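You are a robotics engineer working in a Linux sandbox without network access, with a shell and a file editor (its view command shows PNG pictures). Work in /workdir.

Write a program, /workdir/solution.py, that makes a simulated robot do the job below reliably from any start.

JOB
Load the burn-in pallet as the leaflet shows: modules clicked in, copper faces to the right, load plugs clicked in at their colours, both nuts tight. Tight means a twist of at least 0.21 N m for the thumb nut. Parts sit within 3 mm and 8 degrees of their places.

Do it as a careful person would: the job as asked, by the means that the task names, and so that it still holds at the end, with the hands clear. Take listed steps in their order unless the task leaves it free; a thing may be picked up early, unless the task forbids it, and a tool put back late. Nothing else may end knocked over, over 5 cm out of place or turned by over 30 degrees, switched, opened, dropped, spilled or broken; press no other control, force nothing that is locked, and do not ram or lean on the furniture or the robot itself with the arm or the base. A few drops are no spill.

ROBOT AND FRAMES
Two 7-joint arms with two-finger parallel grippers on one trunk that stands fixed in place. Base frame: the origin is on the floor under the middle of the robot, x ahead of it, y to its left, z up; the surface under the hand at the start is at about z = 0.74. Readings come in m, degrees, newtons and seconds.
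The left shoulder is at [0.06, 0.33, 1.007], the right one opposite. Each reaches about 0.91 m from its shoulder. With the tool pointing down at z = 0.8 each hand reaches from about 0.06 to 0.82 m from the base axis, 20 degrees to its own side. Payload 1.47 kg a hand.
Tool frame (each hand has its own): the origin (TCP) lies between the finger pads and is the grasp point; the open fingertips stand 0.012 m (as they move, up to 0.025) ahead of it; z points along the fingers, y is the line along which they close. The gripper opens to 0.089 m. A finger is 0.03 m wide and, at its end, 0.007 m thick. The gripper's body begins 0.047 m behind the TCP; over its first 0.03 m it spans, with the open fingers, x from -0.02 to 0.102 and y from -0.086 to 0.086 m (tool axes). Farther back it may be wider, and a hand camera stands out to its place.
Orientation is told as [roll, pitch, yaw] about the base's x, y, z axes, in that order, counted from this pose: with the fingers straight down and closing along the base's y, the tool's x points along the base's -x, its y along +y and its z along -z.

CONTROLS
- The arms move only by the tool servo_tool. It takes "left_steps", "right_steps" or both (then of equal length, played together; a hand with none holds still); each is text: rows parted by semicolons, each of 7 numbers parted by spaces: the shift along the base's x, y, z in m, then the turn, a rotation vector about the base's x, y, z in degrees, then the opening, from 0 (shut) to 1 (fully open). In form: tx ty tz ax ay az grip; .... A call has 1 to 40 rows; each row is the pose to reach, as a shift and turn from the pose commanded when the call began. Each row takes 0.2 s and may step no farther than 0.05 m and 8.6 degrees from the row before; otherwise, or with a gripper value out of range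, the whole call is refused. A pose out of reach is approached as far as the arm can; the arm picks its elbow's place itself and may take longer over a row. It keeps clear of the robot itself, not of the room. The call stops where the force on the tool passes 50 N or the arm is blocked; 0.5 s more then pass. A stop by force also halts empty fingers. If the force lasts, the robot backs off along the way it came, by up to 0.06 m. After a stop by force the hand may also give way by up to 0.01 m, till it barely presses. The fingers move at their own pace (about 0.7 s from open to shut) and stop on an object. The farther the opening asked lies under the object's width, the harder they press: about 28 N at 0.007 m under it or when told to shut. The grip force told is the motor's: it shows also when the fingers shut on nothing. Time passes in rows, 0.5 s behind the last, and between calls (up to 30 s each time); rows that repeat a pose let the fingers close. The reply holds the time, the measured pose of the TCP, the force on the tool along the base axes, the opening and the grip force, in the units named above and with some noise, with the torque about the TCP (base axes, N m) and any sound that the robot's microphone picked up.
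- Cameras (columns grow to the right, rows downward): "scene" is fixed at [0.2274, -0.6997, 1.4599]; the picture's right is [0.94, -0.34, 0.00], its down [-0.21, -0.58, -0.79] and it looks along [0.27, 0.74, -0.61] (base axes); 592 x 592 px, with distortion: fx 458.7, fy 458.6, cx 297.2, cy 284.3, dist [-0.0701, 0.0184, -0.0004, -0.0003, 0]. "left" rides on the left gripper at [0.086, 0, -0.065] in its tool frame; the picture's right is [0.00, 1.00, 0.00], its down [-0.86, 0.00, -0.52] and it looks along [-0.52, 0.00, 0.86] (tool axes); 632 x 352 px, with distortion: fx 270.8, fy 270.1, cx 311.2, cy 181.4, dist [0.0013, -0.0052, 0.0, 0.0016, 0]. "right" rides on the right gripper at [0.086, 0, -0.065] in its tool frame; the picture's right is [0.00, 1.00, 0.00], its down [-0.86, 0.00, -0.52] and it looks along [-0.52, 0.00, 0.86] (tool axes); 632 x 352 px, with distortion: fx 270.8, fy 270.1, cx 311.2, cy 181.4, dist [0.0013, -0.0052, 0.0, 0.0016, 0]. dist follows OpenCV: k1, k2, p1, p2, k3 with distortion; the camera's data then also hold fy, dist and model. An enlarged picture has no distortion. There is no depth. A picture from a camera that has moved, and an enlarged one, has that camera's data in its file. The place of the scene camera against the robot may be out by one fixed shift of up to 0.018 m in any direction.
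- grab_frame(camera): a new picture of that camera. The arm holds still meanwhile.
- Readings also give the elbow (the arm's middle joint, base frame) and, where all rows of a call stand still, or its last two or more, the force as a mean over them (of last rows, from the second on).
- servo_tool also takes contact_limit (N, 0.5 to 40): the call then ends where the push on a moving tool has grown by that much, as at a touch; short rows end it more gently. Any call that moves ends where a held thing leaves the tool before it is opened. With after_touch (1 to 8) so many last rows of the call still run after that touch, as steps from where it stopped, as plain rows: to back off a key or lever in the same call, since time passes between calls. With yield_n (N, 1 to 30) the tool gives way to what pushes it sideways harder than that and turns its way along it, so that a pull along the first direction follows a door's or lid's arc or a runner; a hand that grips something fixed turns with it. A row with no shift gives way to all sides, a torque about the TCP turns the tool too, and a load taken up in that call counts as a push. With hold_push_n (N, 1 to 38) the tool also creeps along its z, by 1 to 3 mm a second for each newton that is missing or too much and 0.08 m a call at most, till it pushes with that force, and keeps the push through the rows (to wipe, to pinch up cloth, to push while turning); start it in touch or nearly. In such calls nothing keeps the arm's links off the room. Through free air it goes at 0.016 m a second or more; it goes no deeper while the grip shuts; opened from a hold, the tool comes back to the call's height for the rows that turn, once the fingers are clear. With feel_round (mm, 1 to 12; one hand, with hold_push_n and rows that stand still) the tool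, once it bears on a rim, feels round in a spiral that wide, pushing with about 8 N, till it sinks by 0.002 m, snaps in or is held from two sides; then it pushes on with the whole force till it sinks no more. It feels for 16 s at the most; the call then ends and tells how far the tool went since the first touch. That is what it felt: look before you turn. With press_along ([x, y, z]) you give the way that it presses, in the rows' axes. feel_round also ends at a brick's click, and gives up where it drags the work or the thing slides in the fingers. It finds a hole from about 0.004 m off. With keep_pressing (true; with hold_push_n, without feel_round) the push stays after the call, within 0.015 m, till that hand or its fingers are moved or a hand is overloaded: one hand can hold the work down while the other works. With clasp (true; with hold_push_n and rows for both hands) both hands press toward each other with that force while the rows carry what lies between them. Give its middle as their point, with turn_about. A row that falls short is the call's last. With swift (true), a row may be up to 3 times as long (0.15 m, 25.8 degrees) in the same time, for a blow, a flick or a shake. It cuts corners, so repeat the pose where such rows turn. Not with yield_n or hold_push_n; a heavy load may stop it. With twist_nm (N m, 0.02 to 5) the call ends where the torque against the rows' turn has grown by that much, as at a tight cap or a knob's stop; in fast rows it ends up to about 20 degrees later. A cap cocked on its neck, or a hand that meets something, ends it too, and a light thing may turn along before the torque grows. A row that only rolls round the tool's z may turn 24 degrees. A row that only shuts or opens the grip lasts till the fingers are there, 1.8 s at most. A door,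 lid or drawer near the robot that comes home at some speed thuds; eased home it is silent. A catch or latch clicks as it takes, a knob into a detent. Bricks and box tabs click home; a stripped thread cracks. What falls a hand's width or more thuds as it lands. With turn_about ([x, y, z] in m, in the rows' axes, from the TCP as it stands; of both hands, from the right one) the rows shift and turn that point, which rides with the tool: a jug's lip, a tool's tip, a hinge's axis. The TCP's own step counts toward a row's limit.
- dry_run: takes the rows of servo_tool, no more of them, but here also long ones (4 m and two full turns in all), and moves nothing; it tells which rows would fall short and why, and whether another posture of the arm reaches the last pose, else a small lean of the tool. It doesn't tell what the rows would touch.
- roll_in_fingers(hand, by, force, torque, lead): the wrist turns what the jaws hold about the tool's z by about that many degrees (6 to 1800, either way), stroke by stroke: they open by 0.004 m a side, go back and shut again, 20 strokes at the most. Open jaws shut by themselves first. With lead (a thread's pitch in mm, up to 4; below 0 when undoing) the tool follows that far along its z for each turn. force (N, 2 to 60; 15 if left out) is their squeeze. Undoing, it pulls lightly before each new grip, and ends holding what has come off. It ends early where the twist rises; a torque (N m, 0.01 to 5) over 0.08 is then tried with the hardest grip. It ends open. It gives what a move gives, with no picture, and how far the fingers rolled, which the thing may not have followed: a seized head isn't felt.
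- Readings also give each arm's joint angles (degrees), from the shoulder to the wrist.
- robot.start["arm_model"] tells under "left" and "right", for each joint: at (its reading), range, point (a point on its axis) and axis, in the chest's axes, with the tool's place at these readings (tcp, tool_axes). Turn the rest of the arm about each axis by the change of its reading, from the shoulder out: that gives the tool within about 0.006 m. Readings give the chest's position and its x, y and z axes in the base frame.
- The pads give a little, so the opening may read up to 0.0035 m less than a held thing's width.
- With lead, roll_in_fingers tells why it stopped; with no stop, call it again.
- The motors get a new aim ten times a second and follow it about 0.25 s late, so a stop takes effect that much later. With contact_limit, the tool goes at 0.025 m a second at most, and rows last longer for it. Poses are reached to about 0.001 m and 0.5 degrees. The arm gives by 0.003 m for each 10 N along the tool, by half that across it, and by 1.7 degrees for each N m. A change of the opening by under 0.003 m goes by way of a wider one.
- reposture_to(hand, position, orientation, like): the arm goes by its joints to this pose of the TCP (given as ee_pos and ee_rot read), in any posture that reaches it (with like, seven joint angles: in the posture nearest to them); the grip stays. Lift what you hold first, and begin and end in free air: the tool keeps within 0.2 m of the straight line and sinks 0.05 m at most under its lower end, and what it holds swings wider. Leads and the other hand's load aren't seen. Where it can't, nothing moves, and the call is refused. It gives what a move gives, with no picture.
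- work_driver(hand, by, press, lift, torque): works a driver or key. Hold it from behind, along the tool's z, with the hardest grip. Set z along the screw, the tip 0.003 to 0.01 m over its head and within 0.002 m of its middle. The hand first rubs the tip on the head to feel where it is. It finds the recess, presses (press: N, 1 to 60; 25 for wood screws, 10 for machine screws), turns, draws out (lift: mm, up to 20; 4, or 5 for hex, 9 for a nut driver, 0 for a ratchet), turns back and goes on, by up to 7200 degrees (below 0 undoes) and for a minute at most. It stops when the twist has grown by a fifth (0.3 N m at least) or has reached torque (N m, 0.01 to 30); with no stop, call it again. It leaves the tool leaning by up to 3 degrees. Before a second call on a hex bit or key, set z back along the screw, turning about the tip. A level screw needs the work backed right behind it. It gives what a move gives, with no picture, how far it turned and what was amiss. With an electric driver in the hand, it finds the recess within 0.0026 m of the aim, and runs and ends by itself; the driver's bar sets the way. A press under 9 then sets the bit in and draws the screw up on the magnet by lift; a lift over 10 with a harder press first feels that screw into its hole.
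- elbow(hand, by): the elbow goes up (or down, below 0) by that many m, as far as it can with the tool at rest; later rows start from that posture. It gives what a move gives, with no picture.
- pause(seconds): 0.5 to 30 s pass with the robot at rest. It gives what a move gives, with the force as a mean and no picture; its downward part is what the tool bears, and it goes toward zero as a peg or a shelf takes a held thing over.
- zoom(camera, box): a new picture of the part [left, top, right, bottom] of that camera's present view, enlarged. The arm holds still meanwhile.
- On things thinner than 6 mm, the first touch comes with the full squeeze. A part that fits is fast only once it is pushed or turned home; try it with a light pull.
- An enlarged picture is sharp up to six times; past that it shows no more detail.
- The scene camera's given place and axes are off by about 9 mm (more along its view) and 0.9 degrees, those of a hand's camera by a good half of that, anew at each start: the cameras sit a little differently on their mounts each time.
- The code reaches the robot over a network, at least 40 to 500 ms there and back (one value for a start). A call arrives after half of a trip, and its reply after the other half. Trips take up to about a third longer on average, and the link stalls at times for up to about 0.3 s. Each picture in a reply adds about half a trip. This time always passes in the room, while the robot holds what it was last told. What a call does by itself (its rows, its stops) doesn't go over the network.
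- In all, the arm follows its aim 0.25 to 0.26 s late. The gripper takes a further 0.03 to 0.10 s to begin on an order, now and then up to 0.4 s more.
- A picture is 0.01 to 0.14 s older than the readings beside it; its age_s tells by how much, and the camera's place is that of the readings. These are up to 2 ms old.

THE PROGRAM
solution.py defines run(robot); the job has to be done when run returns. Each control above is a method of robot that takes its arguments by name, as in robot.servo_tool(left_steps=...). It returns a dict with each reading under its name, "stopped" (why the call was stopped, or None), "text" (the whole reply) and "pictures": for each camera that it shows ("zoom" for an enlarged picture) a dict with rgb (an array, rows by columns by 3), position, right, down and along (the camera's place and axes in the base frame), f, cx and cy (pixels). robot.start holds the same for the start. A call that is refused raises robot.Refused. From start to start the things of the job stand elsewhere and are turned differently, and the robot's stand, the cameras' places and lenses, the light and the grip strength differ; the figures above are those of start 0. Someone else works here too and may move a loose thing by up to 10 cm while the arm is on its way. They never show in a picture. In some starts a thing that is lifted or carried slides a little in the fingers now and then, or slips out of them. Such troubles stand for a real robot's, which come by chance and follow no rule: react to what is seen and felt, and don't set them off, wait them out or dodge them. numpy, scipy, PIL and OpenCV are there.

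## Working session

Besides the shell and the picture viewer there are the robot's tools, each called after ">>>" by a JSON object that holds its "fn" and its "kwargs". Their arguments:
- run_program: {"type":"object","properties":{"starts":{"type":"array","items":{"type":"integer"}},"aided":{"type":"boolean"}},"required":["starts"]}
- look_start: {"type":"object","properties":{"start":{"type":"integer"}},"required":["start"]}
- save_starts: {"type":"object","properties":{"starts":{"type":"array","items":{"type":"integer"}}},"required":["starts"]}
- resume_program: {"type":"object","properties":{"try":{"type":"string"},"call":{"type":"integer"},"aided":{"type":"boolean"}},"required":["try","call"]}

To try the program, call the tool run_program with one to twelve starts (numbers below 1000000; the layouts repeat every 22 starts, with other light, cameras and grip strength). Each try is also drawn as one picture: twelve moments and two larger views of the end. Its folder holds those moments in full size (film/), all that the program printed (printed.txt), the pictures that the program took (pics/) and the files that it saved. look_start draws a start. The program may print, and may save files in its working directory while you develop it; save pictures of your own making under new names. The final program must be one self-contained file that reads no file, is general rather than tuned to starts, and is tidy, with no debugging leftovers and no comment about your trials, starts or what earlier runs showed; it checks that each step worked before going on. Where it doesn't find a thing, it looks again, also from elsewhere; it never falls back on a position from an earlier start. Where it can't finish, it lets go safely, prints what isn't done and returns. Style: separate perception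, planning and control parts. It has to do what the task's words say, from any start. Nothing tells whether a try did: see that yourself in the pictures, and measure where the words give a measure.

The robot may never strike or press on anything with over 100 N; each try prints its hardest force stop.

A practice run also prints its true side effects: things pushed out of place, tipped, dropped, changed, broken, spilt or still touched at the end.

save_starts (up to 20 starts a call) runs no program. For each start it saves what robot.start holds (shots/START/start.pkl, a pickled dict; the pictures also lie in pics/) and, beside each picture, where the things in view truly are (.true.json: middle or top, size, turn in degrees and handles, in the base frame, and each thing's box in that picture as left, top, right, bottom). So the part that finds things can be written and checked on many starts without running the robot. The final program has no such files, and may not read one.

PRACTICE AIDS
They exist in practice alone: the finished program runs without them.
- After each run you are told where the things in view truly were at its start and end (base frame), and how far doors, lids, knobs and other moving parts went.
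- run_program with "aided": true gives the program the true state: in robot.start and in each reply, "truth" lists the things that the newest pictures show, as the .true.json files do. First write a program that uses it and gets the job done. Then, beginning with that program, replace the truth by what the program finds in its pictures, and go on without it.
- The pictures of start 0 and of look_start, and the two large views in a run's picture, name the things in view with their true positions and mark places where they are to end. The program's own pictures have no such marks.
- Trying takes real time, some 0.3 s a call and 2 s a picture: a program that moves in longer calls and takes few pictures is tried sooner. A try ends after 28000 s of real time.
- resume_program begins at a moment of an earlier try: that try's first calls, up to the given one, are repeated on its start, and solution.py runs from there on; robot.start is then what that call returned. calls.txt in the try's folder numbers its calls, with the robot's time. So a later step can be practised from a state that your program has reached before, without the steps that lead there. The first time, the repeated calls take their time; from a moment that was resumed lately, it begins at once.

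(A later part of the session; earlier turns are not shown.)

```bash
cd /workdir; cat src/21_things* src/22_kinds* src/23_fittings*
```

```text
SIDES = (-1, 1)
COLOURS = ("blue", "red", "orange", "yellow", "white")
SLOT_X, STUD_X, ROW_Y, SOCKET_Y, LABEL_Y = (-104, -52, 0, 52, 104), (-150, 150), 25, -58, -76
BOARD_TOP, STUD_TOP, PIN_X = 14, 106, (-9.5, 9.5)
RACK_Y, RACK_TOP = (-76, -38, 0, 38, 76), 21
grid = itertools.product


def pallet_shape():
    shape = Shape(3.0)
    shape.solid((-170, -85, 0), (170, 85, BOARD_TOP))
    shape.rectangle((0, 0, BOARD_TOP), 168.8, 83.9)
    shape.paint("green", Z_AXIS, grid((-135, 135), (-60, -30, 0, 60), [BOARD_TOP]))
    for x, y in grid((-160, 160), (-75, 75)):
        shape.circle((x, y, 14.9), 2.8, contrast=DARKER)
    for x in STUD_X:
        shape.rod(x, ROW_Y, 24, 84, 3.85)
        shape.circle((x, ROW_Y, STUD_TOP), 3.0)
    for x in SLOT_X:
        shape.solid((x - 18, SOCKET_Y - 10, BOARD_TOP), (x + 18, SOCKET_Y + 10, 29.7))
        shape.rectangle((x, SOCKET_Y, 29.7), 18.0, 10.0)
        shape.rectangle((x, LABEL_Y, BOARD_TOP), 18.15, 6.15)
        for pin in PIN_X:
            shape.circle((x + pin, SOCKET_Y, 29.7), 2.15, contrast=BRIGHTER)
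        for side in SIDES:
            floor, end = x + side * 13.6, ROW_Y + side * 48.9
            shape.line((floor, ROW_Y - 20, 17.5), (floor, ROW_Y + 20, 17.5), side * X_AXIS, Z_AXIS, contrast=DARKER)
            shape.line((x - 12, end, 33.7), (x + 12, end, 33.7), side * Y_AXIS, Z_AXIS, contrast=DARKER)
            shape.solid((x - 13.9, end, BOARD_TOP), (x + 13.9, end - side * 3, 33.7))
            for out in SIDES:
                wall, start = x + out * 13.9, ROW_Y + side * 21
                shape.line((wall, start, 33.7), (wall, end, 33.7), out * X_AXIS, Z_AXIS, contrast=DARKER)
                shape.solid((wall, start, BOARD_TOP), (wall - out * 3, end, 33.7))
    return shape.finish()


def rack_shape():
    shape = Shape(3.0)
    shape.solid((-20, -92, 0), (20, 92, RACK_TOP))
    shape.rectangle((0, 0, RACK_TOP), 20, 92, DARKER)
    shape.paint("plug", Z_AXIS, grid((-17, 17), (-88, -57, -19, 19, 57, 88), [RACK_TOP]))
    for x, y in grid(PIN_X, RACK_Y):
        shape.circle((x, y, RACK_TOP), 3.0, contrast=BRIGHTER, faint=True)
    return shape.finish()


def module_shape():
    shape = Shape(2.5)
    shape.box((-10, -45, 0), (10, 45, 42), radius=1.0, creases=False)
    shape.line((-7.6, -41, 42), (-7.6, 41, 42), -X_AXIS, Z_AXIS, contrast=DARKER)
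    shape.line((7.6, -41, 42), (7.6, 30, 42), X_AXIS, Z_AXIS, contrast=DARKER)
    shape.line((-7.6, -41.2, 42), (7.6, -41.2, 42), -Y_AXIS, Z_AXIS, contrast=DARKER)
    shape.line((-7.6, 41.2, 42), (3, 41.2, 42), Y_AXIS, Z_AXIS, contrast=DARKER)
    shape.line((10, -44, 36), (10, 30, 36), Z_AXIS, X_AXIS)
    shape.line((10, 31, 8), (10, 31, 35), Y_AXIS, X_AXIS, contrast=BRIGHTER)
    shape.line((10, 32, 7), (10, 44, 7), -Z_AXIS, X_AXIS, contrast=DARKER)
    shape.line((10, 41.5, 12), (10, 41.5, 38), Y_AXIS, X_AXIS, contrast=BRIGHTER)
    shape.paint("grey", Z_AXIS, grid((-5.5, 5.5), (-37, 6, 12), [42]))
    shape.paint("copper", X_AXIS, grid([10], (-30, -15, 0, 15), (14, 28)))
    shape.paint("black", -X_AXIS, grid([-10], (-34, -30, 30, 34), (14, 28)))
    shape.paint("black", -Z_AXIS, grid((-5.5, 3), (-37, 0, 37), [0]))
    for side in SIDES:
        shape.paint("black", side * Y_AXIS, grid([-2], [side * 45], (14, 28)))
    return shape.finish()


def sink_shape():
    shape = Shape(2.5)
    shape.solid((-13, -20, 34), (13, 20, 38))
    for side in SIDES:
        shape.solid((side * 10.8, -20, 0), (side * 13, 20, 38))
        shape.line((-10.8, side * 20.4, 34), (10.8, side * 20.4, 34), -Z_AXIS, side * Y_AXIS)
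        for end in SIDES:
            x, y, inner, face = side * 19, end * 20.4, side * 10.8, end * Y_AXIS
            shape.line((x, y, 0), (x, y, 54), side * X_AXIS, face, side * X_AXIS)
            shape.line((inner, y, 3), (inner, y, 34), -side * X_AXIS, face)
            shape.line((inner, y, 0), (x, y, 0), -Z_AXIS, face, -Z_AXIS)
            shape.paint("metal", face, grid([side * 15], [y], (8, 26, 44)))
            shape.paint("metal", side * X_AXIS, grid([x], [end * 9.75], (8, 26, 44)))
            shape.paint("metal", Z_AXIS, [(side * 10, end * 9.75, 54)])
            shape.paint("metal", -Z_AXIS, [(side * 12, end * 9.75, 0)])
        shape.line((side * 10.8, -20, 0), (side * 10.8, 20, 0), -side * X_AXIS, -Z_AXIS)
    for y in 6.5 * np.arange(-3, 4):
        shape.solid((-19, y - 0.9, 38), (19, y + 0.9, 54))
        for side in SIDES:
            x, flank = side * 19, y + side * 0.9
            shape.solid((side * 13, y - 0.9, 0), (x, y + 0.9, 38))
            shape.line((-19, flank, 54), (19, flank, 54), side * Y_AXIS, Z_AXIS, side * Y_AXIS, DARKER)
            shape.line((x, y - 0.9, 54), (x, y + 0.9, 54), side * X_AXIS, Z_AXIS)
    return shape.finish()


def plug_shape():
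    shape = Shape(2.0)
    shape.box((-16, -8, 0), (16, 8, 28), radius=1.5)
    shape.paint("plug", Z_AXIS, grid((-10, -3, 3, 10), (-3, 3), [28]))
    for side in SIDES:
        shape.paint("plug", side * Y_AXIS, grid((-11, -4, 4, 11), [side * 8], (4, 9)))
        shape.paint("plug", side * X_AXIS, grid([side * 16], [0], (8, 20)))
    for x in PIN_X:
        shape.rod(x, 0, -12, 0, 1.8)
        shape.solid((x - 1.2, -1.2, -13), (x + 1.2, 1.2, 0))
        shape.line((x - 0.5, 0, -14), (x + 0.5, 0, -14), -Z_AXIS, Y_AXIS, -Y_AXIS)
    return shape.finish()


def sleeve_shape():
    shape = Shape(2.0)
    shape.rod(0, 0, 1, 65, 11.0, BRIGHTER)
    shape.round_solid(10.9, 0, 66)
    for z, face in ((0, -Z_AXIS), (66, Z_AXIS)):
        shape.circle((0, 0, z), 11.0, face, rim=True)
        shape.circle((0, 0, z), 4.8, face, BRIGHTER, faint=True)
        shape.paint("black", face, ring(8) * 8 + (0, 0, z))
    for z in (12, 33, 54):
        shape.paint("black", ring(8), ring(8) * 11 + (0, 0, z))
    return shape.finish()


def nut_shape():
    shape = Shape(2.0)
    shape.rod(0, 0, 7, 17, 15.0)
    shape.solid((-7, -7, 0), (7, 7, 6))
    shape.round_solid(14.5, 6, 18)
    shape.circle((0, 0, 18), 14.6, rim=True)
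    shape.circle((0, 0, 18), 4.4, contrast=BRIGHTER)
    shape.circle((0, 0, 6), 14.6, -Z_AXIS)
    shape.circle((0, 0, 0), 4.4, -Z_AXIS)
    shape.paint("metal", -Z_AXIS, ring(8) * 12.5 + (0, 0, 6))
    shape.paint("grey", Z_AXIS, ring(8) * 9.5 + (0, 0, 18))
    return shape.finish()


def bar_shape():
    shape = Shape(4.0)
    shape.box((-165, -14, 0), (165, 14, 12), radius=0.5)
    for z, face in ((0, -Z_AXIS), (12, Z_AXIS)):
        shape.paint("blue", face, grid(np.linspace(-135, 135, 10), [0], [z]))
        for x in STUD_X:
            shape.circle((x, 0, z), 4.5, face)
    for side in SIDES:
        shape.paint("blue", side * Y_AXIS, grid(np.linspace(-135, 135, 4), [side * 14], [6]))
    return shape.finish()


def fingertip(width):
    """How far the fingertips stand ahead of the TCP at an opening."""
    return 0.012 + np.sqrt(0.055 ** 2 - (width / 2 - 0.009) ** 2) - 0.04204


def finger_boxes(width):
    """Pads, ribs, pivots and links of both fingers in the tool frame."""
    pieces = [(15.5, 0, 7, -39, 0), (8, 7, 13.5, -40, -9), (14, 5, 19, -52, -38),
              (7, 12, 30, -60, -45), (7, 24, 42, -68, -52), (7, 36, 57, -77, -60)]
    boxes = np.array([((-x, inner, back), (x, outer, front)) for x, inner, outer, back, front in pieces]) * MM
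    boxes += (0, width / 2, fingertip(width))
    return np.vstack([boxes, np.sort(boxes * (1, -1, 1), axis=1)])
HALF_TURN = turn(Z_AXIS, 180)
UPRIGHT, INVERTED = np.eye(3), turn(Y_AXIS, 180)
X_UP, X_DOWN, Y_UP, Y_DOWN = turn(Y_AXIS, -90), turn(Y_AXIS, 90), turn(X_AXIS, 90), turn(X_AXIS, -90)


@dataclass(eq=False)
class Kind:
    """A kind of thing: its looks, its box in mm, the ways it can lie (the usual one first), the turns
    about its middle that leave it as it is, and the likeness from which it counts as found."""
    name: str
    shape: Shape
    low: tuple
    high: tuple
    rests: tuple = (UPRIGHT,)
    twins: tuple = (UPRIGHT, HALF_TURN)
    is_round: bool = False
    sure: float = 0.5

    @cached_property
    def corners(self):
        if self.is_round:
            return np.vstack([ring(16) * self.high[0] + z * Z_AXIS for z in (self.low[2], self.high[2])]) * MM
        return corners_of(self.low, self.high) * MM

    @cached_property
    def middle(self):
        return self.corners.mean(axis=0)

    @cached_property
    def pieces(self):
        """The corners of convex pieces that together hold the thing."""
        if self is not PALLET:
            return [self.corners]
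        studs = [np.vstack([ring(8) * 4 + (x, ROW_Y, z) for z in (0, STUD_TOP)]) * MM for x in STUD_X]
        floors = [corners_of((x - 14, ROW_Y - 49, 0), (x + 14, ROW_Y + 49, 18)) * MM for x in SLOT_X]
        return studs + floors + [corners_of(*box) for box in self.shape.solids]

    def resting(self, rest, x, y, floor, yaw):
        """Its pose when it lies on a floor with its middle over a point."""
        R = turn(Z_AXIS, yaw) @ rest
        return Pose((x, y, floor) - (R @ self.middle) * (1, 1, 0) - (self.corners @ R[2]).min() * Z_AXIS, R)

    def twin_poses(self, pose):
        """All the poses that look like this one."""
        spins = [turn(Z_AXIS, spin) for spin in range(0, 360, 15 if self.is_round else 360)]
        return [pose * Pose().turned(spin @ twin, self.middle) for twin in self.twins for spin in spins]


PALLET = Kind("pallet", pallet_shape(), (-170, -85, 0), (170, 85, BOARD_TOP), twins=(UPRIGHT,))
RACK = Kind("rack", rack_shape(), (-20, -92, 0), (20, 92, RACK_TOP))
MODULE = Kind("power module", module_shape(), (-10, -45, 0), (10, 45, 42),
              (UPRIGHT, X_UP, X_DOWN, INVERTED, Y_UP, Y_DOWN), twins=(UPRIGHT,))
SINK = Kind("heat sink", sink_shape(), (-19, -20.4, 0), (19, 20.4, 54), (UPRIGHT, X_UP, Y_UP, INVERTED))
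PLUG = Kind("load plug", plug_shape(), (-16, -8, -14), (16, 8, 28), (Y_UP, X_UP, INVERTED))
SLEEVE = Kind("sleeve", sleeve_shape(), (-11, -11, 0), (11, 11, 66), (UPRIGHT, X_UP), (UPRIGHT, INVERTED), True, 0.68)
BAR = Kind("locking bar", bar_shape(), (-165, -14, 0), (165, 14, 12), (UPRIGHT, Y_UP), (UPRIGHT, HALF_TURN, INVERTED, INVERTED @ HALF_TURN))
NUT = Kind("thumb nut", nut_shape(), (-15, -15, 0), (15, 15, 18), (UPRIGHT, INVERTED, X_UP), (UPRIGHT,), True)
PARTS = {MODULE: 5, SINK: 5, PLUG: 5, SLEEVE: 2, BAR: 1, NUT: 2}


@dataclass(eq=False)
class Thing:
    """A thing on the bench. Its holder is the pallet or rack that it sits in."""
    kind: Kind
    pose: Pose
    colour: str = ""
    holder: "Thing" = None

    def __str__(self):
        return f"{self.colour} {self.kind.name}".strip()

    @property
    def middle(self):
        return self.pose(self.kind.middle)

    def overlaps(self, other):
        for a, b in ((self, other), (other, self)):
            core = b.pose.inverse()(a.pose(a.kind.middle + np.linspace(0, 0.8, 5)[:, None, None]
                                           * (a.kind.corners - a.kind.middle))) / MM
            if ((core > b.kind.low) & (core < b.kind.high)).all(axis=-1).any():
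                return True
        return False


@dataclass(frozen=True)
class Fitting:
    """How a kind of part goes in: its seats (mm, on the pallet), the way from the first touch to the
    seat (mm), the most that the tool may be tilted, the push (N), whether it clicks, and how far it is
    then screwed down (mm)."""
    xs: tuple
    y: float
    z: float
    entry: float
    tilt: float
    push: float
    clicks: bool = False
    thread: float = 0.0

    def seat(self, x):
        return Pose(np.array([x, self.y, self.z]) * MM)


FITTINGS = {
    MODULE: Fitting(SLOT_X, ROW_Y, 18, entry=16, tilt=30, push=20, clicks=True),
    SINK: Fitting(SLOT_X, ROW_Y, 26, entry=34, tilt=30, push=8),
    PLUG: Fitting(SLOT_X, SOCKET_Y, 30, entry=14, tilt=66, push=12, clicks=True),
    SLEEVE: Fitting(STUD_X, ROW_Y, 14, entry=92, tilt=30, push=8),
    BAR: Fitting((0,), ROW_Y, 80, entry=26, tilt=12, push=8),
    NUT: Fitting(STUD_X, ROW_Y, 100.3, entry=6, tilt=0, push=6, thread=8.3),
}
THREAD_PITCH = 1.25
```

```bash
cd /workdir; cat src/30_views* src/32_fit*
```

```text
# =============================================================================
# Perception: pictures
# =============================================================================

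NOMINAL_CAMERA = Pose((0.08625, 0.0, -0.0641), [(0, -0.8558, -0.5173), (1, 0, 0), (0, -0.5173, 0.8558)])
BENCH_TINT = np.array([0.84, 1.0, 1.14])
WEAK_EDGE = 3.0

# Ranges of hue (degrees), saturation, and brightness against the picture's median.
TONES = {
    "black": ((-20, 340), (0.0, 1.0), (0.0, 0.38)),
    "dull": ((-20, 340), (0.0, 0.45), (0.0, 0.75)),
    "white": ((-20, 340), (0.0, 0.13), (0.8, 9.0)),
    "grey": ((-20, 340), (0.0, 0.17), (0.35, 9.0)),
    "bench": ((180, 235), (0.12, 0.42), (0.4, 9.0)),
    "copper": ((8, 40), (0.3, 1.0), (0.2, 2.2)),
    "green": ((115, 175), (0.35, 1.0), (0.25, 9.0)),
    "blue": ((205, 240), (0.48, 1.0), (0.15, 9.0)),
    "red": ((-20, 10), (0.35, 1.0), (0.18, 9.0)),
    "orange": ((10, 35), (0.4, 1.0), (0.22, 9.0)),
    "yellow": ((35, 70), (0.4, 1.0), (0.22, 9.0)),
}
MIXED_TONES = {"plug": (*COLOURS, "grey"), "metal": ("grey", "black", "dull")}


def own_tone(tone, colour):
    """The tone of a spot on a part, where the colour of a plug may be known."""
    return tone if tone != "plug" or not colour else "grey" if colour == "white" else colour


def has_tone(hsv, tone):
    if tone in MIXED_TONES:
        return np.any([has_tone(hsv, part) for part in MIXED_TONES[tone]], axis=0)
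    low, high = np.transpose(TONES[tone])
    return ((hsv >= low) & (hsv <= high)).all(axis=-1)


def edge_directions(image):
    """The direction across edges, from rows toward columns, as complex numbers of twice the angle; near 1 at clear edges."""
    down, across = cv2.Sobel(image, -1, 0, 1, scale=1 / 8), cv2.Sobel(image, -1, 1, 0, scale=1 / 8)
    dd, aa, da = (cv2.transform(product, np.ones((1, 3))) for product in (down * down, across * across, down * across))
    return (dd - aa + 2j * da) / (dd + aa + 3 * (2 * WEAK_EDGE) ** 2)


@dataclass
class Camera:
    """What has been learned about a hand's camera: its mount, its arm's offset, its colour cast."""
    mount: Pose = field(default_factory=Pose)
    shift: np.ndarray = field(default_factory=lambda: np.zeros(3))
    gains: np.ndarray = field(default_factory=lambda: np.ones(3))


class View:
    """One undistorted picture from a hand's camera."""

    def __init__(self, picture, camera, width):
        self.rgb, self.camera, self.width = picture["rgb"], camera, width
        self.f, self.centre = picture["f"], np.array([picture["cx"], picture["cy"]])
        self.size = np.array(self.rgb.shape[1::-1])
        u, _, v = np.linalg.svd(np.column_stack([picture[axis] for axis in ("right", "down", "along")]))
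        self.told = Pose(picture["position"], u @ v)

    @property
    def pose(self):
        return self.told.shifted(self.camera.shift) * self.camera.mount

    @property
    def tool(self):
        return self.told.shifted(self.camera.shift) * NOMINAL_CAMERA.inverse()

    @cached_property
    def level(self):
        return max(np.median(self.rgb[..., 1][self.clear]), 1.0)

    def project(self, points):
        """Pixels and depths of points."""
        local = self.pose.inverse()(points)
        depth = np.maximum(local[..., 2], 1e-3)
        return self.centre + self.f * local[..., :2] / depth[..., None], depth

    def lift(self, pixels, height):
        """The points at a height that pixels show."""
        rays = np.insert((pixels - self.centre) / self.f, 2, 1.0, axis=-1) @ self.pose.R.T
        return self.pose.p + rays * ((height - self.pose.p[2]) / np.minimum(rays[..., 2:], -0.05))

    def sees(self, points, covers=()):
        """Which points lie in the picture, hidden neither by the fingers nor by the covers (pose, boxes)."""
        pixels, _ = self.project(points)
        seen = ((pixels > 3) & (pixels < self.size - 4)).all(axis=1)
        for pose, boxes in ((self.tool, finger_boxes(self.width)), *covers):
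            inverse = pose.inverse()
            seen[seen] = ~hidden_by_boxes(inverse(points[seen]), inverse(self.pose.p), boxes)
        return seen

    def sample(self, image, pixels):
        return cv2.remap(image, np.float32(pixels), None, cv2.INTER_LINEAR, borderMode=cv2.BORDER_REPLICATE)

    def balanced(self, rgb):
        """Colours of this picture as hue, saturation and brightness, free of cast and exposure."""
        gains = self.camera.gains
        hsv = cv2.cvtColor(np.float32(np.minimum(rgb * gains, 255 * gains.min()) / self.level), cv2.COLOR_RGB2HSV)
        hsv[..., 0] = (hsv[..., 0] + 20) % 360 - 20
        return hsv

    @property
    def smooth(self):
        return cv2.GaussianBlur(np.float32(self.rgb), None, 0.7)

    @property
    def hsv(self):
        return self.balanced(cv2.GaussianBlur(self.rgb, None, 1.0))

    @property
    def edge_pixels(self):
        return cv2.Canny(np.uint8(self.smooth), 20, 40, L2gradient=True) > 0

    def cells(self, points):
        """The rows and columns where points show; beyond the picture, those of its border."""
        columns, rows = np.moveaxis(np.int32(np.clip(self.project(points)[0] + 0.5, 0, self.size - 1)), -1, 0)
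        return rows, columns

    def lookup(self, values, points):
        return values[self.cells(points)]

    def across(self, points, tangents):
        """The direction across edges through some points, from rows toward columns, as complex numbers."""
        normals = np.cross(tangents, points - self.pose.p) @ self.pose.R[:, :2]
        return normals[..., 1] + 1j * normals[..., 0] + 1e-9

    def edge_agreement(self, directions, points, tangents):
        """How well an image of edge directions agrees with edges through some points, from -1 to 1."""
        across = self.across(points, tangents)
        return (self.lookup(directions, points) * across.conj() / across).real

    def colours_at(self, points):
        return self.balanced(self.sample(self.rgb, self.project(points)[0][None]))[0]

    def outline(self, corners):
        """A mask of the convex hull of some points."""
        hull = cv2.convexHull(np.int32(np.clip(self.project(corners)[0], -9999, 9999)))
        return cv2.fillConvexPoly(np.zeros(self.rgb.shape[:2], np.uint8), hull, 1) > 0

    @property
    def fingers(self):
        return np.any([self.outline(self.tool(corners_of(low - 0.002, high + 0.002))) for low, high in finger_boxes(self.width)], axis=0)

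    @cached_property
    def clear(self):
        """A mask of the pixels that look down past the fingers."""
        across, down = ((np.arange(count) - centre) / self.f for count, centre in zip(self.size, self.centre))
        rise = self.pose.R[2]
        return (rise[0] * across + rise[1] * down[:, None] + rise[2] < -0.2) & ~self.fingers


def balance_white(views):
    """Learn a camera's colour cast from pictures that show mostly bench."""
    pixels = np.vstack([view.rgb[view.clear][::17] for view in views]) + 1.0
    tints = pixels / pixels[:, 1:2]
    tint = np.median(tints, axis=0)
    for _ in range(3):
        tint = np.median(tints[np.abs(tints - tint).max(axis=1) < 0.06], axis=0)
    views[0].camera.gains = BENCH_TINT / tint


def viewing_pose(target, distance, yaw, tilt):
    """The tool pose from which the camera faces a point."""
    camera = Pose(R=tool_rotation(yaw, tilt)) * NOMINAL_CAMERA
    return Pose(target - distance * camera.R[:, 2] - camera.p, tool_rotation(yaw, tilt))
# =============================================================================
# Perception: fitting shapes to edges
# =============================================================================

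EDGE_STEP = 0.5
GAMMA = 1.8


def slack(shift, degrees, axes=np.eye(3)):
    """How far a pose may be off along and about three axes, as six twists."""
    return np.diag(np.hstack([shift, np.radians(degrees)])) @ np.kron(np.eye(2), axes.T)


class EdgeScan:
    """The edges that a picture shows on short lines across the edges of a shape.

    Each row belongs to one visible point of the shape: where on its line edges peak (offsets, m) and
    how clearly (weights), and how the point moves along the line with a twist of shape or camera.
    """

    def __init__(self, shape, pose, view, reach, covers):
        camera = view.pose
        points, tangents, across, contrast, faint = shape.edges_from(pose.inverse()(camera.p))
        seen = view.sees(pose(points), covers)
        self.count = seen.sum()
        if not self.count:
            return
        points, self.faint = pose(points[seen]), faint[seen]
        normals = unit(np.cross(tangents[seen] @ pose.R.T, points - camera.p))
        normals *= np.where(dot(normals, across[seen] @ pose.R.T) < 0, -1.0, 1.0)[:, None]
        self.motion = np.hstack([normals, np.cross(points - pose.p, normals),
                                 -normals @ camera.R, -np.cross(points - camera.p, normals) @ camera.R])
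        pixels, depth = view.project(points)
        in_picture = normals @ camera.R[:, :2]
        self.pixel = depth / view.f * np.linalg.norm(in_picture, axis=1)
        self.noise = np.hypot(0.6 * self.pixel, 0.4 * MM)
        self.reach = np.maximum(reach, 1.6 * self.pixel)
        self._find_peaks(view, pixels, unit(in_picture), contrast[seen, None])

    def _find_peaks(self, view, pixels, normals, contrast):
        half = int(np.median(self.reach / self.pixel) / EDGE_STEP) + 6
        steps = EDGE_STEP * np.arange(-half, half + 1)
        lines, sideways = pixels[:, None] + steps[:, None] * normals[:, None], normals[:, None, ::-1] * (-1, 1)
        profile = sum(np.float32(view.sample(view.rgb, lines + k * sideways)) for k in (-1, 0, 1)) / 3
        slopes = ndimage.gaussian_filter1d([profile ** GAMMA, profile], 0.8 / EDGE_STEP, axis=2, order=1) / EDGE_STEP
        light, clearness = np.where(contrast != 0, np.maximum(contrast * slopes.mean(axis=3), 0), np.sqrt(dot(slopes, slopes) / 3))
        before, here, after, clearness = light[:, :-2], light[:, 1:-1], light[:, 2:], clearness[:, 1:-1]
        between = np.clip(0.5 * (before - after) / np.minimum(before - 2 * here + after, -1e-6), -1, 1)
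        self.offsets = (steps[1:-1] + EDGE_STEP * between) * self.pixel[:, None]
        self.weights = ((here > before) & (here >= after)) * clearness ** 2 / (clearness ** 2 + WEAK_EDGE ** 2)

    def nearest(self, spread):
        """For each point the offset and weight of the clearest edge, allowing for its distance."""
        merit = self.weights * np.exp(-0.5 * (self.offsets / spread[:, None]) ** 2)
        best = (np.arange(self.count), merit.argmax(axis=1))
        return self.offsets[best], self.weights[best], merit[best]

    def votes(self, twists):
        """How many points would lie on an edge after each twist of the shape."""
        spread = self.noise / self.pixel / EDGE_STEP
        field = ndimage.gaussian_filter1d(self.weights, np.median(spread), axis=1) * np.median(spread)
        steps = (self.motion[:, :6] / (self.pixel[:, None] * EDGE_STEP)) @ twists.T + field.shape[1] / 2
        return np.take_along_axis(field, np.clip(steps.astype(int), 0, field.shape[1] - 1), axis=1).sum(axis=0)


def scan_edges(shape, pose, views, reach, covers):
    return [scan for scan in (EdgeScan(shape, pose, view, reach, covers) for view in views) if scan.count]


def search_shape(shape, pose, views, freedom, covers=(), count=1):
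    """Try every pose within a freedom of up to three ways, in steps of about 1 mm; returns the best few peaks."""
    ways = freedom[freedom.any(axis=1)]
    travel = np.linalg.norm(ways[:, :3], axis=1) + np.linalg.norm(ways[:, 3:], axis=1) * shape.radius
    ticks = [np.linspace(-1, 1, 2 * min(int(t / MM), 10) + 3) for t in travel]
    shares = np.stack(np.meshgrid(*ticks, indexing="ij"), axis=-1).reshape(-1, len(ticks))
    scans = scan_edges(shape, pose, views, np.linalg.norm(travel), covers)
    votes = (1e-3 + sum(scan.votes(shares @ ways) for scan in scans)) * (1 - 0.02 * dot(shares, shares))
    highest = ndimage.maximum_filter(votes.reshape([len(tick) for tick in ticks]), 3).ravel()
    peaks = np.flatnonzero((votes == highest) & (votes > 0.8 * votes.max()))
    return [pose.nudged(shares[peak] @ ways) for peak in peaks[np.argsort(-votes[peaks])[:count]]]


def fit_shape(shape, pose, views, freedom, reaches=(2, 1.5, 1), covers=(), mount_freedom=None):
    """Move a shape until its edges lie on those of the pictures, looking less far (mm) at each pass.

    With a mount freedom, the mount of the views' camera is corrected as well.
    """
    twists = np.zeros((12, 12))
    twists[:6, :6], twists[6:, 6:] = freedom, 0 if mount_freedom is None else mount_freedom
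    moved = np.zeros(12)
    for reach in np.array(reaches) * MM:
        scans = scan_edges(shape, pose, views, reach, covers)
        if not scans:
            break
        error, weight, _ = np.hstack([scan.nearest(0.7 * scan.reach) for scan in scans])
        noise, scale = np.hstack([(scan.noise, 0.3 * scan.reach) for scan in scans])
        jacobian, step = np.vstack([scan.motion for scan in scans]) @ twists.T, np.zeros(12)
        for _ in range(6):
            weighted = jacobian.T * (weight / noise ** 2 / (1 + ((error - jacobian @ step) / scale) ** 2))
            step = np.linalg.solve(weighted @ jacobian + np.eye(12), weighted @ error - moved)
        moved += step
        pose = pose.nudged((step @ twists)[:6])
        if mount_freedom is not None:
            views[0].camera.mount = views[0].camera.mount * Pose().nudged((step @ twists)[6:])
    return pose


def edge_support(shape, pose, views, covers=()):
    """The share of a shape's visible edges that the pictures bear out."""
    hits = [scan.nearest(scan.noise)[2][~scan.faint] for scan in scan_edges(shape, pose, views, 1.0 * MM, covers)]
    return sum(map(np.sum, hits)) / max(sum(map(len, hits)), 20)


def tone_support(shape, pose, views, covers=(), colour=""):
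    """The share of a shape's visible spots that have their colour."""
    good, total = 1.0, 1.0
    for view in views:
        points, tones = shape.spots_from(pose.inverse()(view.pose.p))
        seen = view.sees(pose(points), covers)
        if seen.any():
            hsv, tones = view.colours_at(pose(points[seen])), tones[seen]
            good += sum(has_tone(hsv[tones == tone], own_tone(tone, colour)).sum() for tone in set(tones))
            total += seen.sum()
    return good / total
```

```bash
cd /workdir; cat src/34_detect* src/35_hunt*
```

```text
# =============================================================================
# Perception: finding things
# =============================================================================

AREA = ((0.15, -0.75), (1.05, 0.85))


class Chart:
    """A square grid over a piece of the bench; rows run along x, columns along y."""

    def __init__(self, low, high, cell):
        self.low, self.cell = np.array(low[:2], float), cell
        self.shape = tuple(np.int32(np.ceil((np.array(high[:2]) - self.low) / cell)))

    def cells(self, points):
        return (np.asarray(points)[..., :2] - self.low) / self.cell

    def places(self, cells):
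        return self.low + np.asarray(cells) * self.cell

    def lookup(self, values, points):
        rows, columns = np.moveaxis(np.clip(np.int32(self.cells(points) + 0.5), 0, np.array(self.shape) - 1), -1, 0)
        return values[rows, columns]

    def points(self):
        return self.places(np.dstack(np.indices(self.shape)))

    def draw(self, values, corners, value, margin):
        """Fill the convex outline of some corners, grown by a margin."""
        outline = cv2.convexHull(np.int32(16 * self.cells(corners)[:, ::-1]))
        cv2.fillConvexPoly(values, outline, value, shift=4)
        cv2.polylines(values, [outline], True, value, max(1, round(2 * margin / self.cell)), shift=4)

    def flatten(self, view, image, height, border=cv2.BORDER_REPLICATE):
        """An image of a view, laid onto a level plane."""
        inverse = view.pose.inverse()
        lens = np.array([(view.f, 0, view.centre[0]), (0, view.f, view.centre[1]), (0, 0, 1)])
        plane = np.column_stack([self.cell * inverse.R[:, 1], self.cell * inverse.R[:, 0], inverse((*self.low, height))])
        flags = cv2.INTER_LINEAR | cv2.WARP_INVERSE_MAP
        return cv2.warpPerspective(image, lens @ plane, self.shape[::-1], flags=flags, borderMode=border)

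    def marked(self, view, mask, height):
        """The cells of a level plane that lie well inside a mask of a view."""
        return cv2.erode(self.flatten(view, np.uint8(mask), height, cv2.BORDER_CONSTANT), np.ones((3, 3))) > 0

    def fused_edges(self, views, height):
        """The direction across edges on a level plane, fused over views."""
        total, weight = np.zeros(self.shape, np.complex64), np.zeros(self.shape, np.float32)
        for view in views:
            seen = self.marked(view, view.clear, height)
            total += seen * edge_directions(self.flatten(view, view.smooth, height))
            weight += seen
        return total / (weight + 0.2)


class Matcher:
    """Slides patterns of weighted cells over a chart's values."""

    def __init__(self, values):
        self.shape = values.shape
        self.spectrum = fft.fft2(np.complex64(values), [fft.next_fast_len(count + 40) for count in self.shape])

    def match(self, cells, weights):
        pattern = np.zeros_like(self.spectrum)
        np.add.at(pattern, tuple((np.int32(np.round(cells[:, :2])) % pattern.shape).T), weights)
        return fft.ifft2(self.spectrum * fft.fft2(pattern).conj()).real[:self.shape[0], :self.shape[1]]


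def disc(radius):
    return cv2.getStructuringElement(cv2.MORPH_ELLIPSE, (2 * int(radius) + 1,) * 2)


def outline_from_above(kind):
    """A resting thing's pose about the middle of its top, and that top's edge points, directions and height."""
    pose = kind.resting(kind.rests[0], 0, 0, 0, 0)
    points, tangents, *_ = kind.shape.edges_from(pose.inverse()(100 * Z_AXIS))
    points, tangents = pose(points), tangents @ pose.R.T
    height = np.median(points[:, 2])
    level, near = (np.abs(points[:, 2] - height) < limit for limit in (0.002, 0.01))
    middle = (points[level].min(axis=0) + points[level].max(axis=0)) / 2 * (1, 1, 0)
    return pose.shifted(-middle), points[near] - middle, np.arctan2(tangents[near, 1], tangents[near, 0]), height


def candidates(kind, views, chart, floor, allowed, count):
    """Places where the edges in the pictures match the top of a resting thing: its poses there, turned each way."""
    pose, points, directions, height = outline_from_above(kind)
    edges = Matcher(chart.fused_edges(views, floor + height))
    yaws = np.linspace(0, 180, min(int(kind.shape.radius / chart.cell) + 8, 60), endpoint=False)
    turns = (0, 90, 180, 270) if kind in (PLUG, SINK) else (0, 180)
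    if kind.is_round:
        yaws = turns = [0.0]
    elif kind is PLUG:
        yaws = np.hstack([yaws, yaws + 180])
    best, best_yaw = np.zeros(chart.shape, np.float32), np.zeros(chart.shape)
    for yaw in yaws:
        across = -np.exp(2j * (directions + np.radians(yaw)))
        score = edges.match(points @ turn(Z_AXIS, yaw).T / chart.cell, across / len(across))
        best_yaw[score > best], best = yaw, np.maximum(score, best)
    best *= allowed
    peaks = np.argwhere((best == ndimage.maximum_filter(best, 9)) & (best > 0.12))
    peaks = peaks[np.argsort(-best[tuple(peaks.T)])[:count]]
    return [[flat_pose(*chart.places(cell), floor, best_yaw[tuple(cell)] + more) * pose for more in turns]
            for cell in peaks]


def views_of(point, views, count, covers=()):
    """The few views that show a point best."""
    views = [view for view in views if view.sees(point[None], covers)[0]]
    return sorted(views, key=lambda view: np.linalg.norm(view.pose.p - point))[:count]


def level_slack(kind, pose, shift, degrees):
    """The freedom of a thing that may slide and turn on the bench."""
    is_upright_rod = kind.is_round and abs(pose.R[2, 2]) > 0.5
    return slack((shift, shift, 0), (0, 0, 0 if is_upright_rod else min(degrees, np.degrees(1.5 * shift / kind.shape.radius))))


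def settle_on_edges(kind, pose, views, covers=(), shift=0.008, degrees=8.0):
    """The nearby pose, at the same height, that best fits the pictures; and how well it does."""
    freedom = level_slack(kind, pose, shift, degrees)
    fitted = fit_shape(kind.shape, search_shape(kind.shape, pose, views, freedom, covers)[0], views, freedom, covers=covers)
    return fitted, edge_support(kind.shape, fitted, views, covers) * tone_support(kind.shape, fitted, views, covers)


def refit(kind, pose, views, covers, shift, degrees):
    """The pose of a thing that probably has not moved, and how well it fits, allowing for shadows on it."""
    freedom, fits = level_slack(kind, pose, shift, degrees), []
    for start in (pose, *search_shape(kind.shape, pose, views, freedom, covers, count=3)):
        fitted = fit_shape(kind.shape, start, views, freedom, covers=covers)
        edges = edge_support(kind.shape, fitted, views, covers)
        fits.append((edges - 0.06 * min(farthest_move(kind, pose, fitted) / 0.003, 1.0), edges, fitted))
    _, edges, fitted = max(fits, key=lambda fit: fit[0])
    return fitted, edges * (1 + tone_support(kind.shape, fitted, views, covers)) / 2


def farthest_move(kind, before, after):
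    """How far the corner of a thing moves that moves most between two poses."""
    return np.linalg.norm(after(kind.corners) - before(kind.corners), axis=1).max()


def detect(kind, views, chart, floor, allowed, count, covers):
    """Likely poses of a kind of thing that lies as usual, each with how well it fits."""
    found = []
    for poses in candidates(kind, views, chart, floor, allowed, 25 * count):
        near = views_of(poses[0](kind.middle), views, 4, covers)
        poses = [pose for pose in poses if near and tone_support(kind.shape, pose, near, covers) > 0.4]
        if poses:
            found.append(max((settle_on_edges(kind, pose, near, covers) for pose in poses), key=lambda fit: fit[1]))
        if len(found) >= 2 * count + 3:
            break
    return found


def guess_pallet(views, floor):
    """Where a rectangle of the pallet's size holds the most green: its pose, turned either way."""
    chart, height = Chart(*AREA, 0.004), floor + BOARD_TOP * MM
    green = sum(np.float32(chart.marked(view, has_tone(view.hsv, "green") & view.clear, height)) for view in views)
    seen = sum(np.float32(chart.marked(view, view.clear, height)) for view in views)
    share, guesses = Matcher(np.minimum(2 * green / np.maximum(seen, 1), 1)), []
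    points = np.array(list(grid(range(-188, 189, 4), range(-104, 105, 4), [0])))
    weights = np.where((np.abs(points) < PALLET.high).all(axis=1), 1.0, -1.0)
    for yaw in range(0, 180, 2):
        score = share.match(points @ turn(Z_AXIS, yaw).T * MM / chart.cell, weights)
        guesses.append((score.max(), *chart.places(np.unravel_index(score.argmax(), score.shape)), yaw))
    _, x, y, yaw = max(guesses)
    return [flat_pose(x, y, floor, yaw + more) for more in (0, 180)]


def calibrate(guesses, close_views, other_views):
    """Correct a camera's mount on the pallet; returns the pallet's pose and how well it fits."""
    fits = []
    for guess in guesses:
        close_views[0].camera.mount = Pose()
        pose = search_shape(PALLET.shape, guess, close_views[:1], slack((0.016, 0.016, 0), (0, 0, 3)))[0]
        for views, reaches in ((close_views, (12, 10, 8, 6, 6, 4, 4, 3, 2, 2)), (close_views + other_views, (2, 1.5, 1))):
            pose = fit_shape(PALLET.shape, pose, views, slack((0.02, 0.02, 0.005), (0, 0, 5)), reaches,
                             mount_freedom=slack((0.005,) * 3, (0.6,) * 3))
        fits.append((edge_support(PALLET.shape, pose, close_views), pose, close_views[0].camera.mount))
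    support, pose, close_views[0].camera.mount = max(fits, key=lambda fit: fit[0])
    return pose, support


def read_labels(pallet, views):
    """The socket that belongs to each colour, from the labels on the pallet."""
    votes = []
    for x in SLOT_X:
        label = pallet(np.array(list(grid((x - 10, x, x + 10), [LABEL_Y - 2], [BOARD_TOP]))) * MM)
        seen = [(view, label[view.sees(label, [(pallet, PALLET.shape.solids)])]) for view in views]
        hsv = np.vstack([np.zeros((1, 3))] + [view.colours_at(spots) for view, spots in seen if len(spots)])
        votes.append([has_tone(hsv, colour).mean() for colour in COLOURS])
    return {COLOURS[colour]: SLOT_X[socket] for socket, colour in zip(*linear_sum_assignment(votes, maximize=True))}


def plug_colour(pose, views, covers):
    return max(COLOURS, key=lambda colour: tone_support(PLUG.shape, pose, views, covers, colour))
# =============================================================================
# Perception: finding a part that has landed in any pose
# =============================================================================

SIGHTS = unit([point for point in grid(range(-4, 5), repeat=3) if np.abs(point).max() == 4])
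QUARTER_TURNS = Rotation.create_group("O").as_matrix()
FIRST_TRIALS = 24000
EDGE_BINS = 16
# How far from its place an edge still counts (px), the poses kept, the changes tried on each, and their size (mm).
HUNT_ROUNDS = ((9, 400, 16, 6), (9, 300, 16, 5), (8, 200, 20, 4), (7, 160, 24, 4), (6, 140, 24, 3), (5, 120, 24, 3),
               (4, 80, 32, 2.5), (4, 60, 32, 2), (3, 50, 40, 1.5), (3, 40, 40, 1), (2, 32, 40, 1), (2, 32, 40, 0.6))


def thinned(values, count):
    return values[np.linspace(0, len(values) - 1, count).astype(int)]


@lru_cache
def aspects_of(kind):
    """What shows of a part along each line of sight: edge points, tangents, spots (about its middle) and their tones."""
    aspects = []
    for eye in kind.middle + SIGHTS * (0.2 + 2 * kind.shape.radius):
        points, tangents, _, _, faint = kind.shape.edges_from(eye)
        spots, tones = kind.shape.spots_from(eye)
        if not len(spots):
            spots, tones = kind.middle[None], kind.shape.tones[:1]
        aspects.append((thinned(points[~faint] - kind.middle, 40), thinned(tangents[~faint], 40), thinned(spots - kind.middle, 12),
                        np.searchsorted(np.unique(kind.shape.tones), thinned(tones, 12))))
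    return [np.array(column) for column in zip(*aspects)]


def distances_to(masks, shown):
    """For each pixel the distance to each of some masks; not a number where the view shows nothing."""
    distances = np.dstack([cv2.distanceTransform(np.uint8(~(mask & shown)), cv2.DIST_L2, 3) for mask in masks])
    return np.where(shown[..., None], distances, np.nan)


class Hunt:
    """Tries a great many poses of a part on some views, and improves the best of them round by round.

    The part has to lie between two reliefs: clear of the lower one, and in touch with the upper one.
    Poses are kept as arrays of rotations and middles.
    """

    def __init__(self, kind, colour, views, lower, upper, floor):
        self.kind, self.views, self.reliefs, self.floor = kind, views, (lower, upper), floor
        self.random, self.to_tones, self.to_edges = np.random.default_rng(0), [], []
        bins = np.exp(2j * np.pi * np.arange(EDGE_BINS) / EDGE_BINS)
        for view in views:
            shown, hsv = np.pad(~view.fingers[2:-2, 2:-2], 2), view.hsv
            self.to_tones.append(distances_to([has_tone(hsv, own_tone(tone, colour)) for tone in np.unique(kind.shape.tones)], shown))
            edges, directions = view.edge_pixels, edge_directions(view.smooth)
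            self.to_edges.append(distances_to([edges & (np.abs(np.angle(directions / way)) < 0.6) for way in bins], shown))

    def tinted_points(self, chart):
        """Points over a chart, clear of the known things, that have the part's colours from all sides."""
        places = chart.points().reshape(-1, 2)
        points = np.vstack([np.insert(places, 2, self.floor + height, axis=1) for height in np.arange(0.005, 0.13, 0.006)])
        lower, upper = (FINE_CHART.lookup(relief, points) + self.floor for relief in self.reliefs)
        points = points[(points[:, 2] > lower + 0.002) & (points[:, 2] < upper + 0.05)]
        distances = np.array([view.lookup(to_tones.min(axis=2), points) for view, to_tones in zip(self.views, self.to_tones)])
        return points[(distances < 1).sum(axis=0) - 2 * (distances >= 1).sum(axis=0) >= 2]

    def scores(self, R, middles, reach):
        """How near the edges and colours of each pose lie to those of the views."""
        total, turned = 0.0, R.transpose(0, 2, 1)
        for view, to_edges, to_tones in zip(self.views, self.to_edges, self.to_tones):
            sights = (np.einsum("kij,ki->kj", R, view.pose.p - middles) @ SIGHTS.T).argmax(axis=1)
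            points, tangents, spots, tones = (column[sights] for column in aspects_of(self.kind))
            points, spots = points @ turned + middles[:, None], spots @ turned + middles[:, None]
            bins = np.int32(np.round(np.angle(view.across(points, tangents @ turned)) / np.pi * EDGE_BINS)) % EDGE_BINS
            for distances in (to_edges[(*view.cells(points), bins)], to_tones[(*view.cells(spots), tones)]):
                total += np.nan_to_num(np.maximum(1 - distances / reach, 0), nan=0.5).mean(axis=1)
        return total

    def grounded(self, R, middles):
        """The middles of poses, raised or lowered until the part lies between the reliefs."""
        outline = thinned(self.kind.shape.edges[:, :3], 40) - self.kind.middle
        points = np.vstack([outline, outline[::4] / 3]) @ R.transpose(0, 2, 1) + middles[:, None]
        least, most = ((FINE_CHART.lookup(relief, points) + self.floor - points[..., 2]).max(axis=1) for relief in self.reliefs)
        return middles + np.clip(0.0, least - MM, most + MM)[:, None] * Z_AXIS

    def changed(self, R, middles, size):
        """Each pose after a random change: a shift, and a turn about the vertical, any turn, or a quarter turn."""
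        count, radii = len(R), np.linalg.norm(np.cross(self.kind.corners[:, None] - self.kind.middle, np.eye(3)), axis=2).max(axis=0)
        turns = self.random.normal(size=(count, 3)) * size / radii
        way = self.random.random(count)[:, None]
        turns = np.where(way < 0.35, R[:, 2] * self.random.normal(size=(count, 1)) * size / radii.max(), turns)
        quarters = np.where(way[..., None] > 0.85, self.random.choice(QUARTER_TURNS, count), np.eye(3))
        R = R @ Rotation.from_rotvec(turns).as_matrix() @ quarters
        return R, self.grounded(R, middles + self.random.normal(size=(count, 3)) * size * 0.7)

    def best(self, scores, middles, count):
        """The best poses, with room left for those at other places."""
        order = np.argsort(-scores)
        places = np.unique(np.round(middles[order, :2] / 0.04), axis=0, return_inverse=True)[1].ravel()
        ranks = np.zeros(len(order))
        for place in range(places.max() + 1):
            ranks[places == place] = np.arange((places == place).sum())
        return order[ranks < count / 4][:count]

    def likely_poses(self, chart):
        seeds = self.tinted_points(chart)
        if not len(seeds):
            return []
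        yaws = Rotation.from_rotvec(np.outer(self.random.uniform(0, 2 * np.pi, FIRST_TRIALS // 2), Z_AXIS)).as_matrix()
        R = np.vstack([yaws @ self.random.choice(self.kind.rests, len(yaws)), Rotation.random(len(yaws), self.random).as_matrix()])
        middles = self.grounded(R, self.random.choice(seeds, len(R)) + self.random.normal(size=(len(R), 3)) * 0.003)
        scores = self.scores(R, middles, HUNT_ROUNDS[0][0])
        for reach, count, changes, size in HUNT_ROUNDS:
            kept = self.best(scores, middles, count)
            trials = self.changed(np.repeat(R[kept], changes, axis=0), np.repeat(middles[kept], changes, axis=0), size * MM)
            trials[0][::changes], trials[1][::changes] = R[kept], middles[kept]
            scores = self.scores(*trials, reach)
            kept = scores.reshape(-1, changes).argmax(axis=1) + np.arange(0, len(scores), changes)
            R, middles, scores = trials[0][kept], trials[1][kept], scores[kept]
        return [Pose(middles[k] - R[k] @ self.kind.middle, R[k]) for k in self.best(scores, middles, 16)]


def fit_freely(kind, pose, views, covers):
    """The nearby pose, turned and shifted in any way, that best fits the pictures."""
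    spin = 0 if kind.is_round else 4
    return fit_shape(kind.shape, pose, views, slack((0.003,) * 3, (4, 4, spin), pose.R), (3, 2, 1.5, 1, 1), covers)
```

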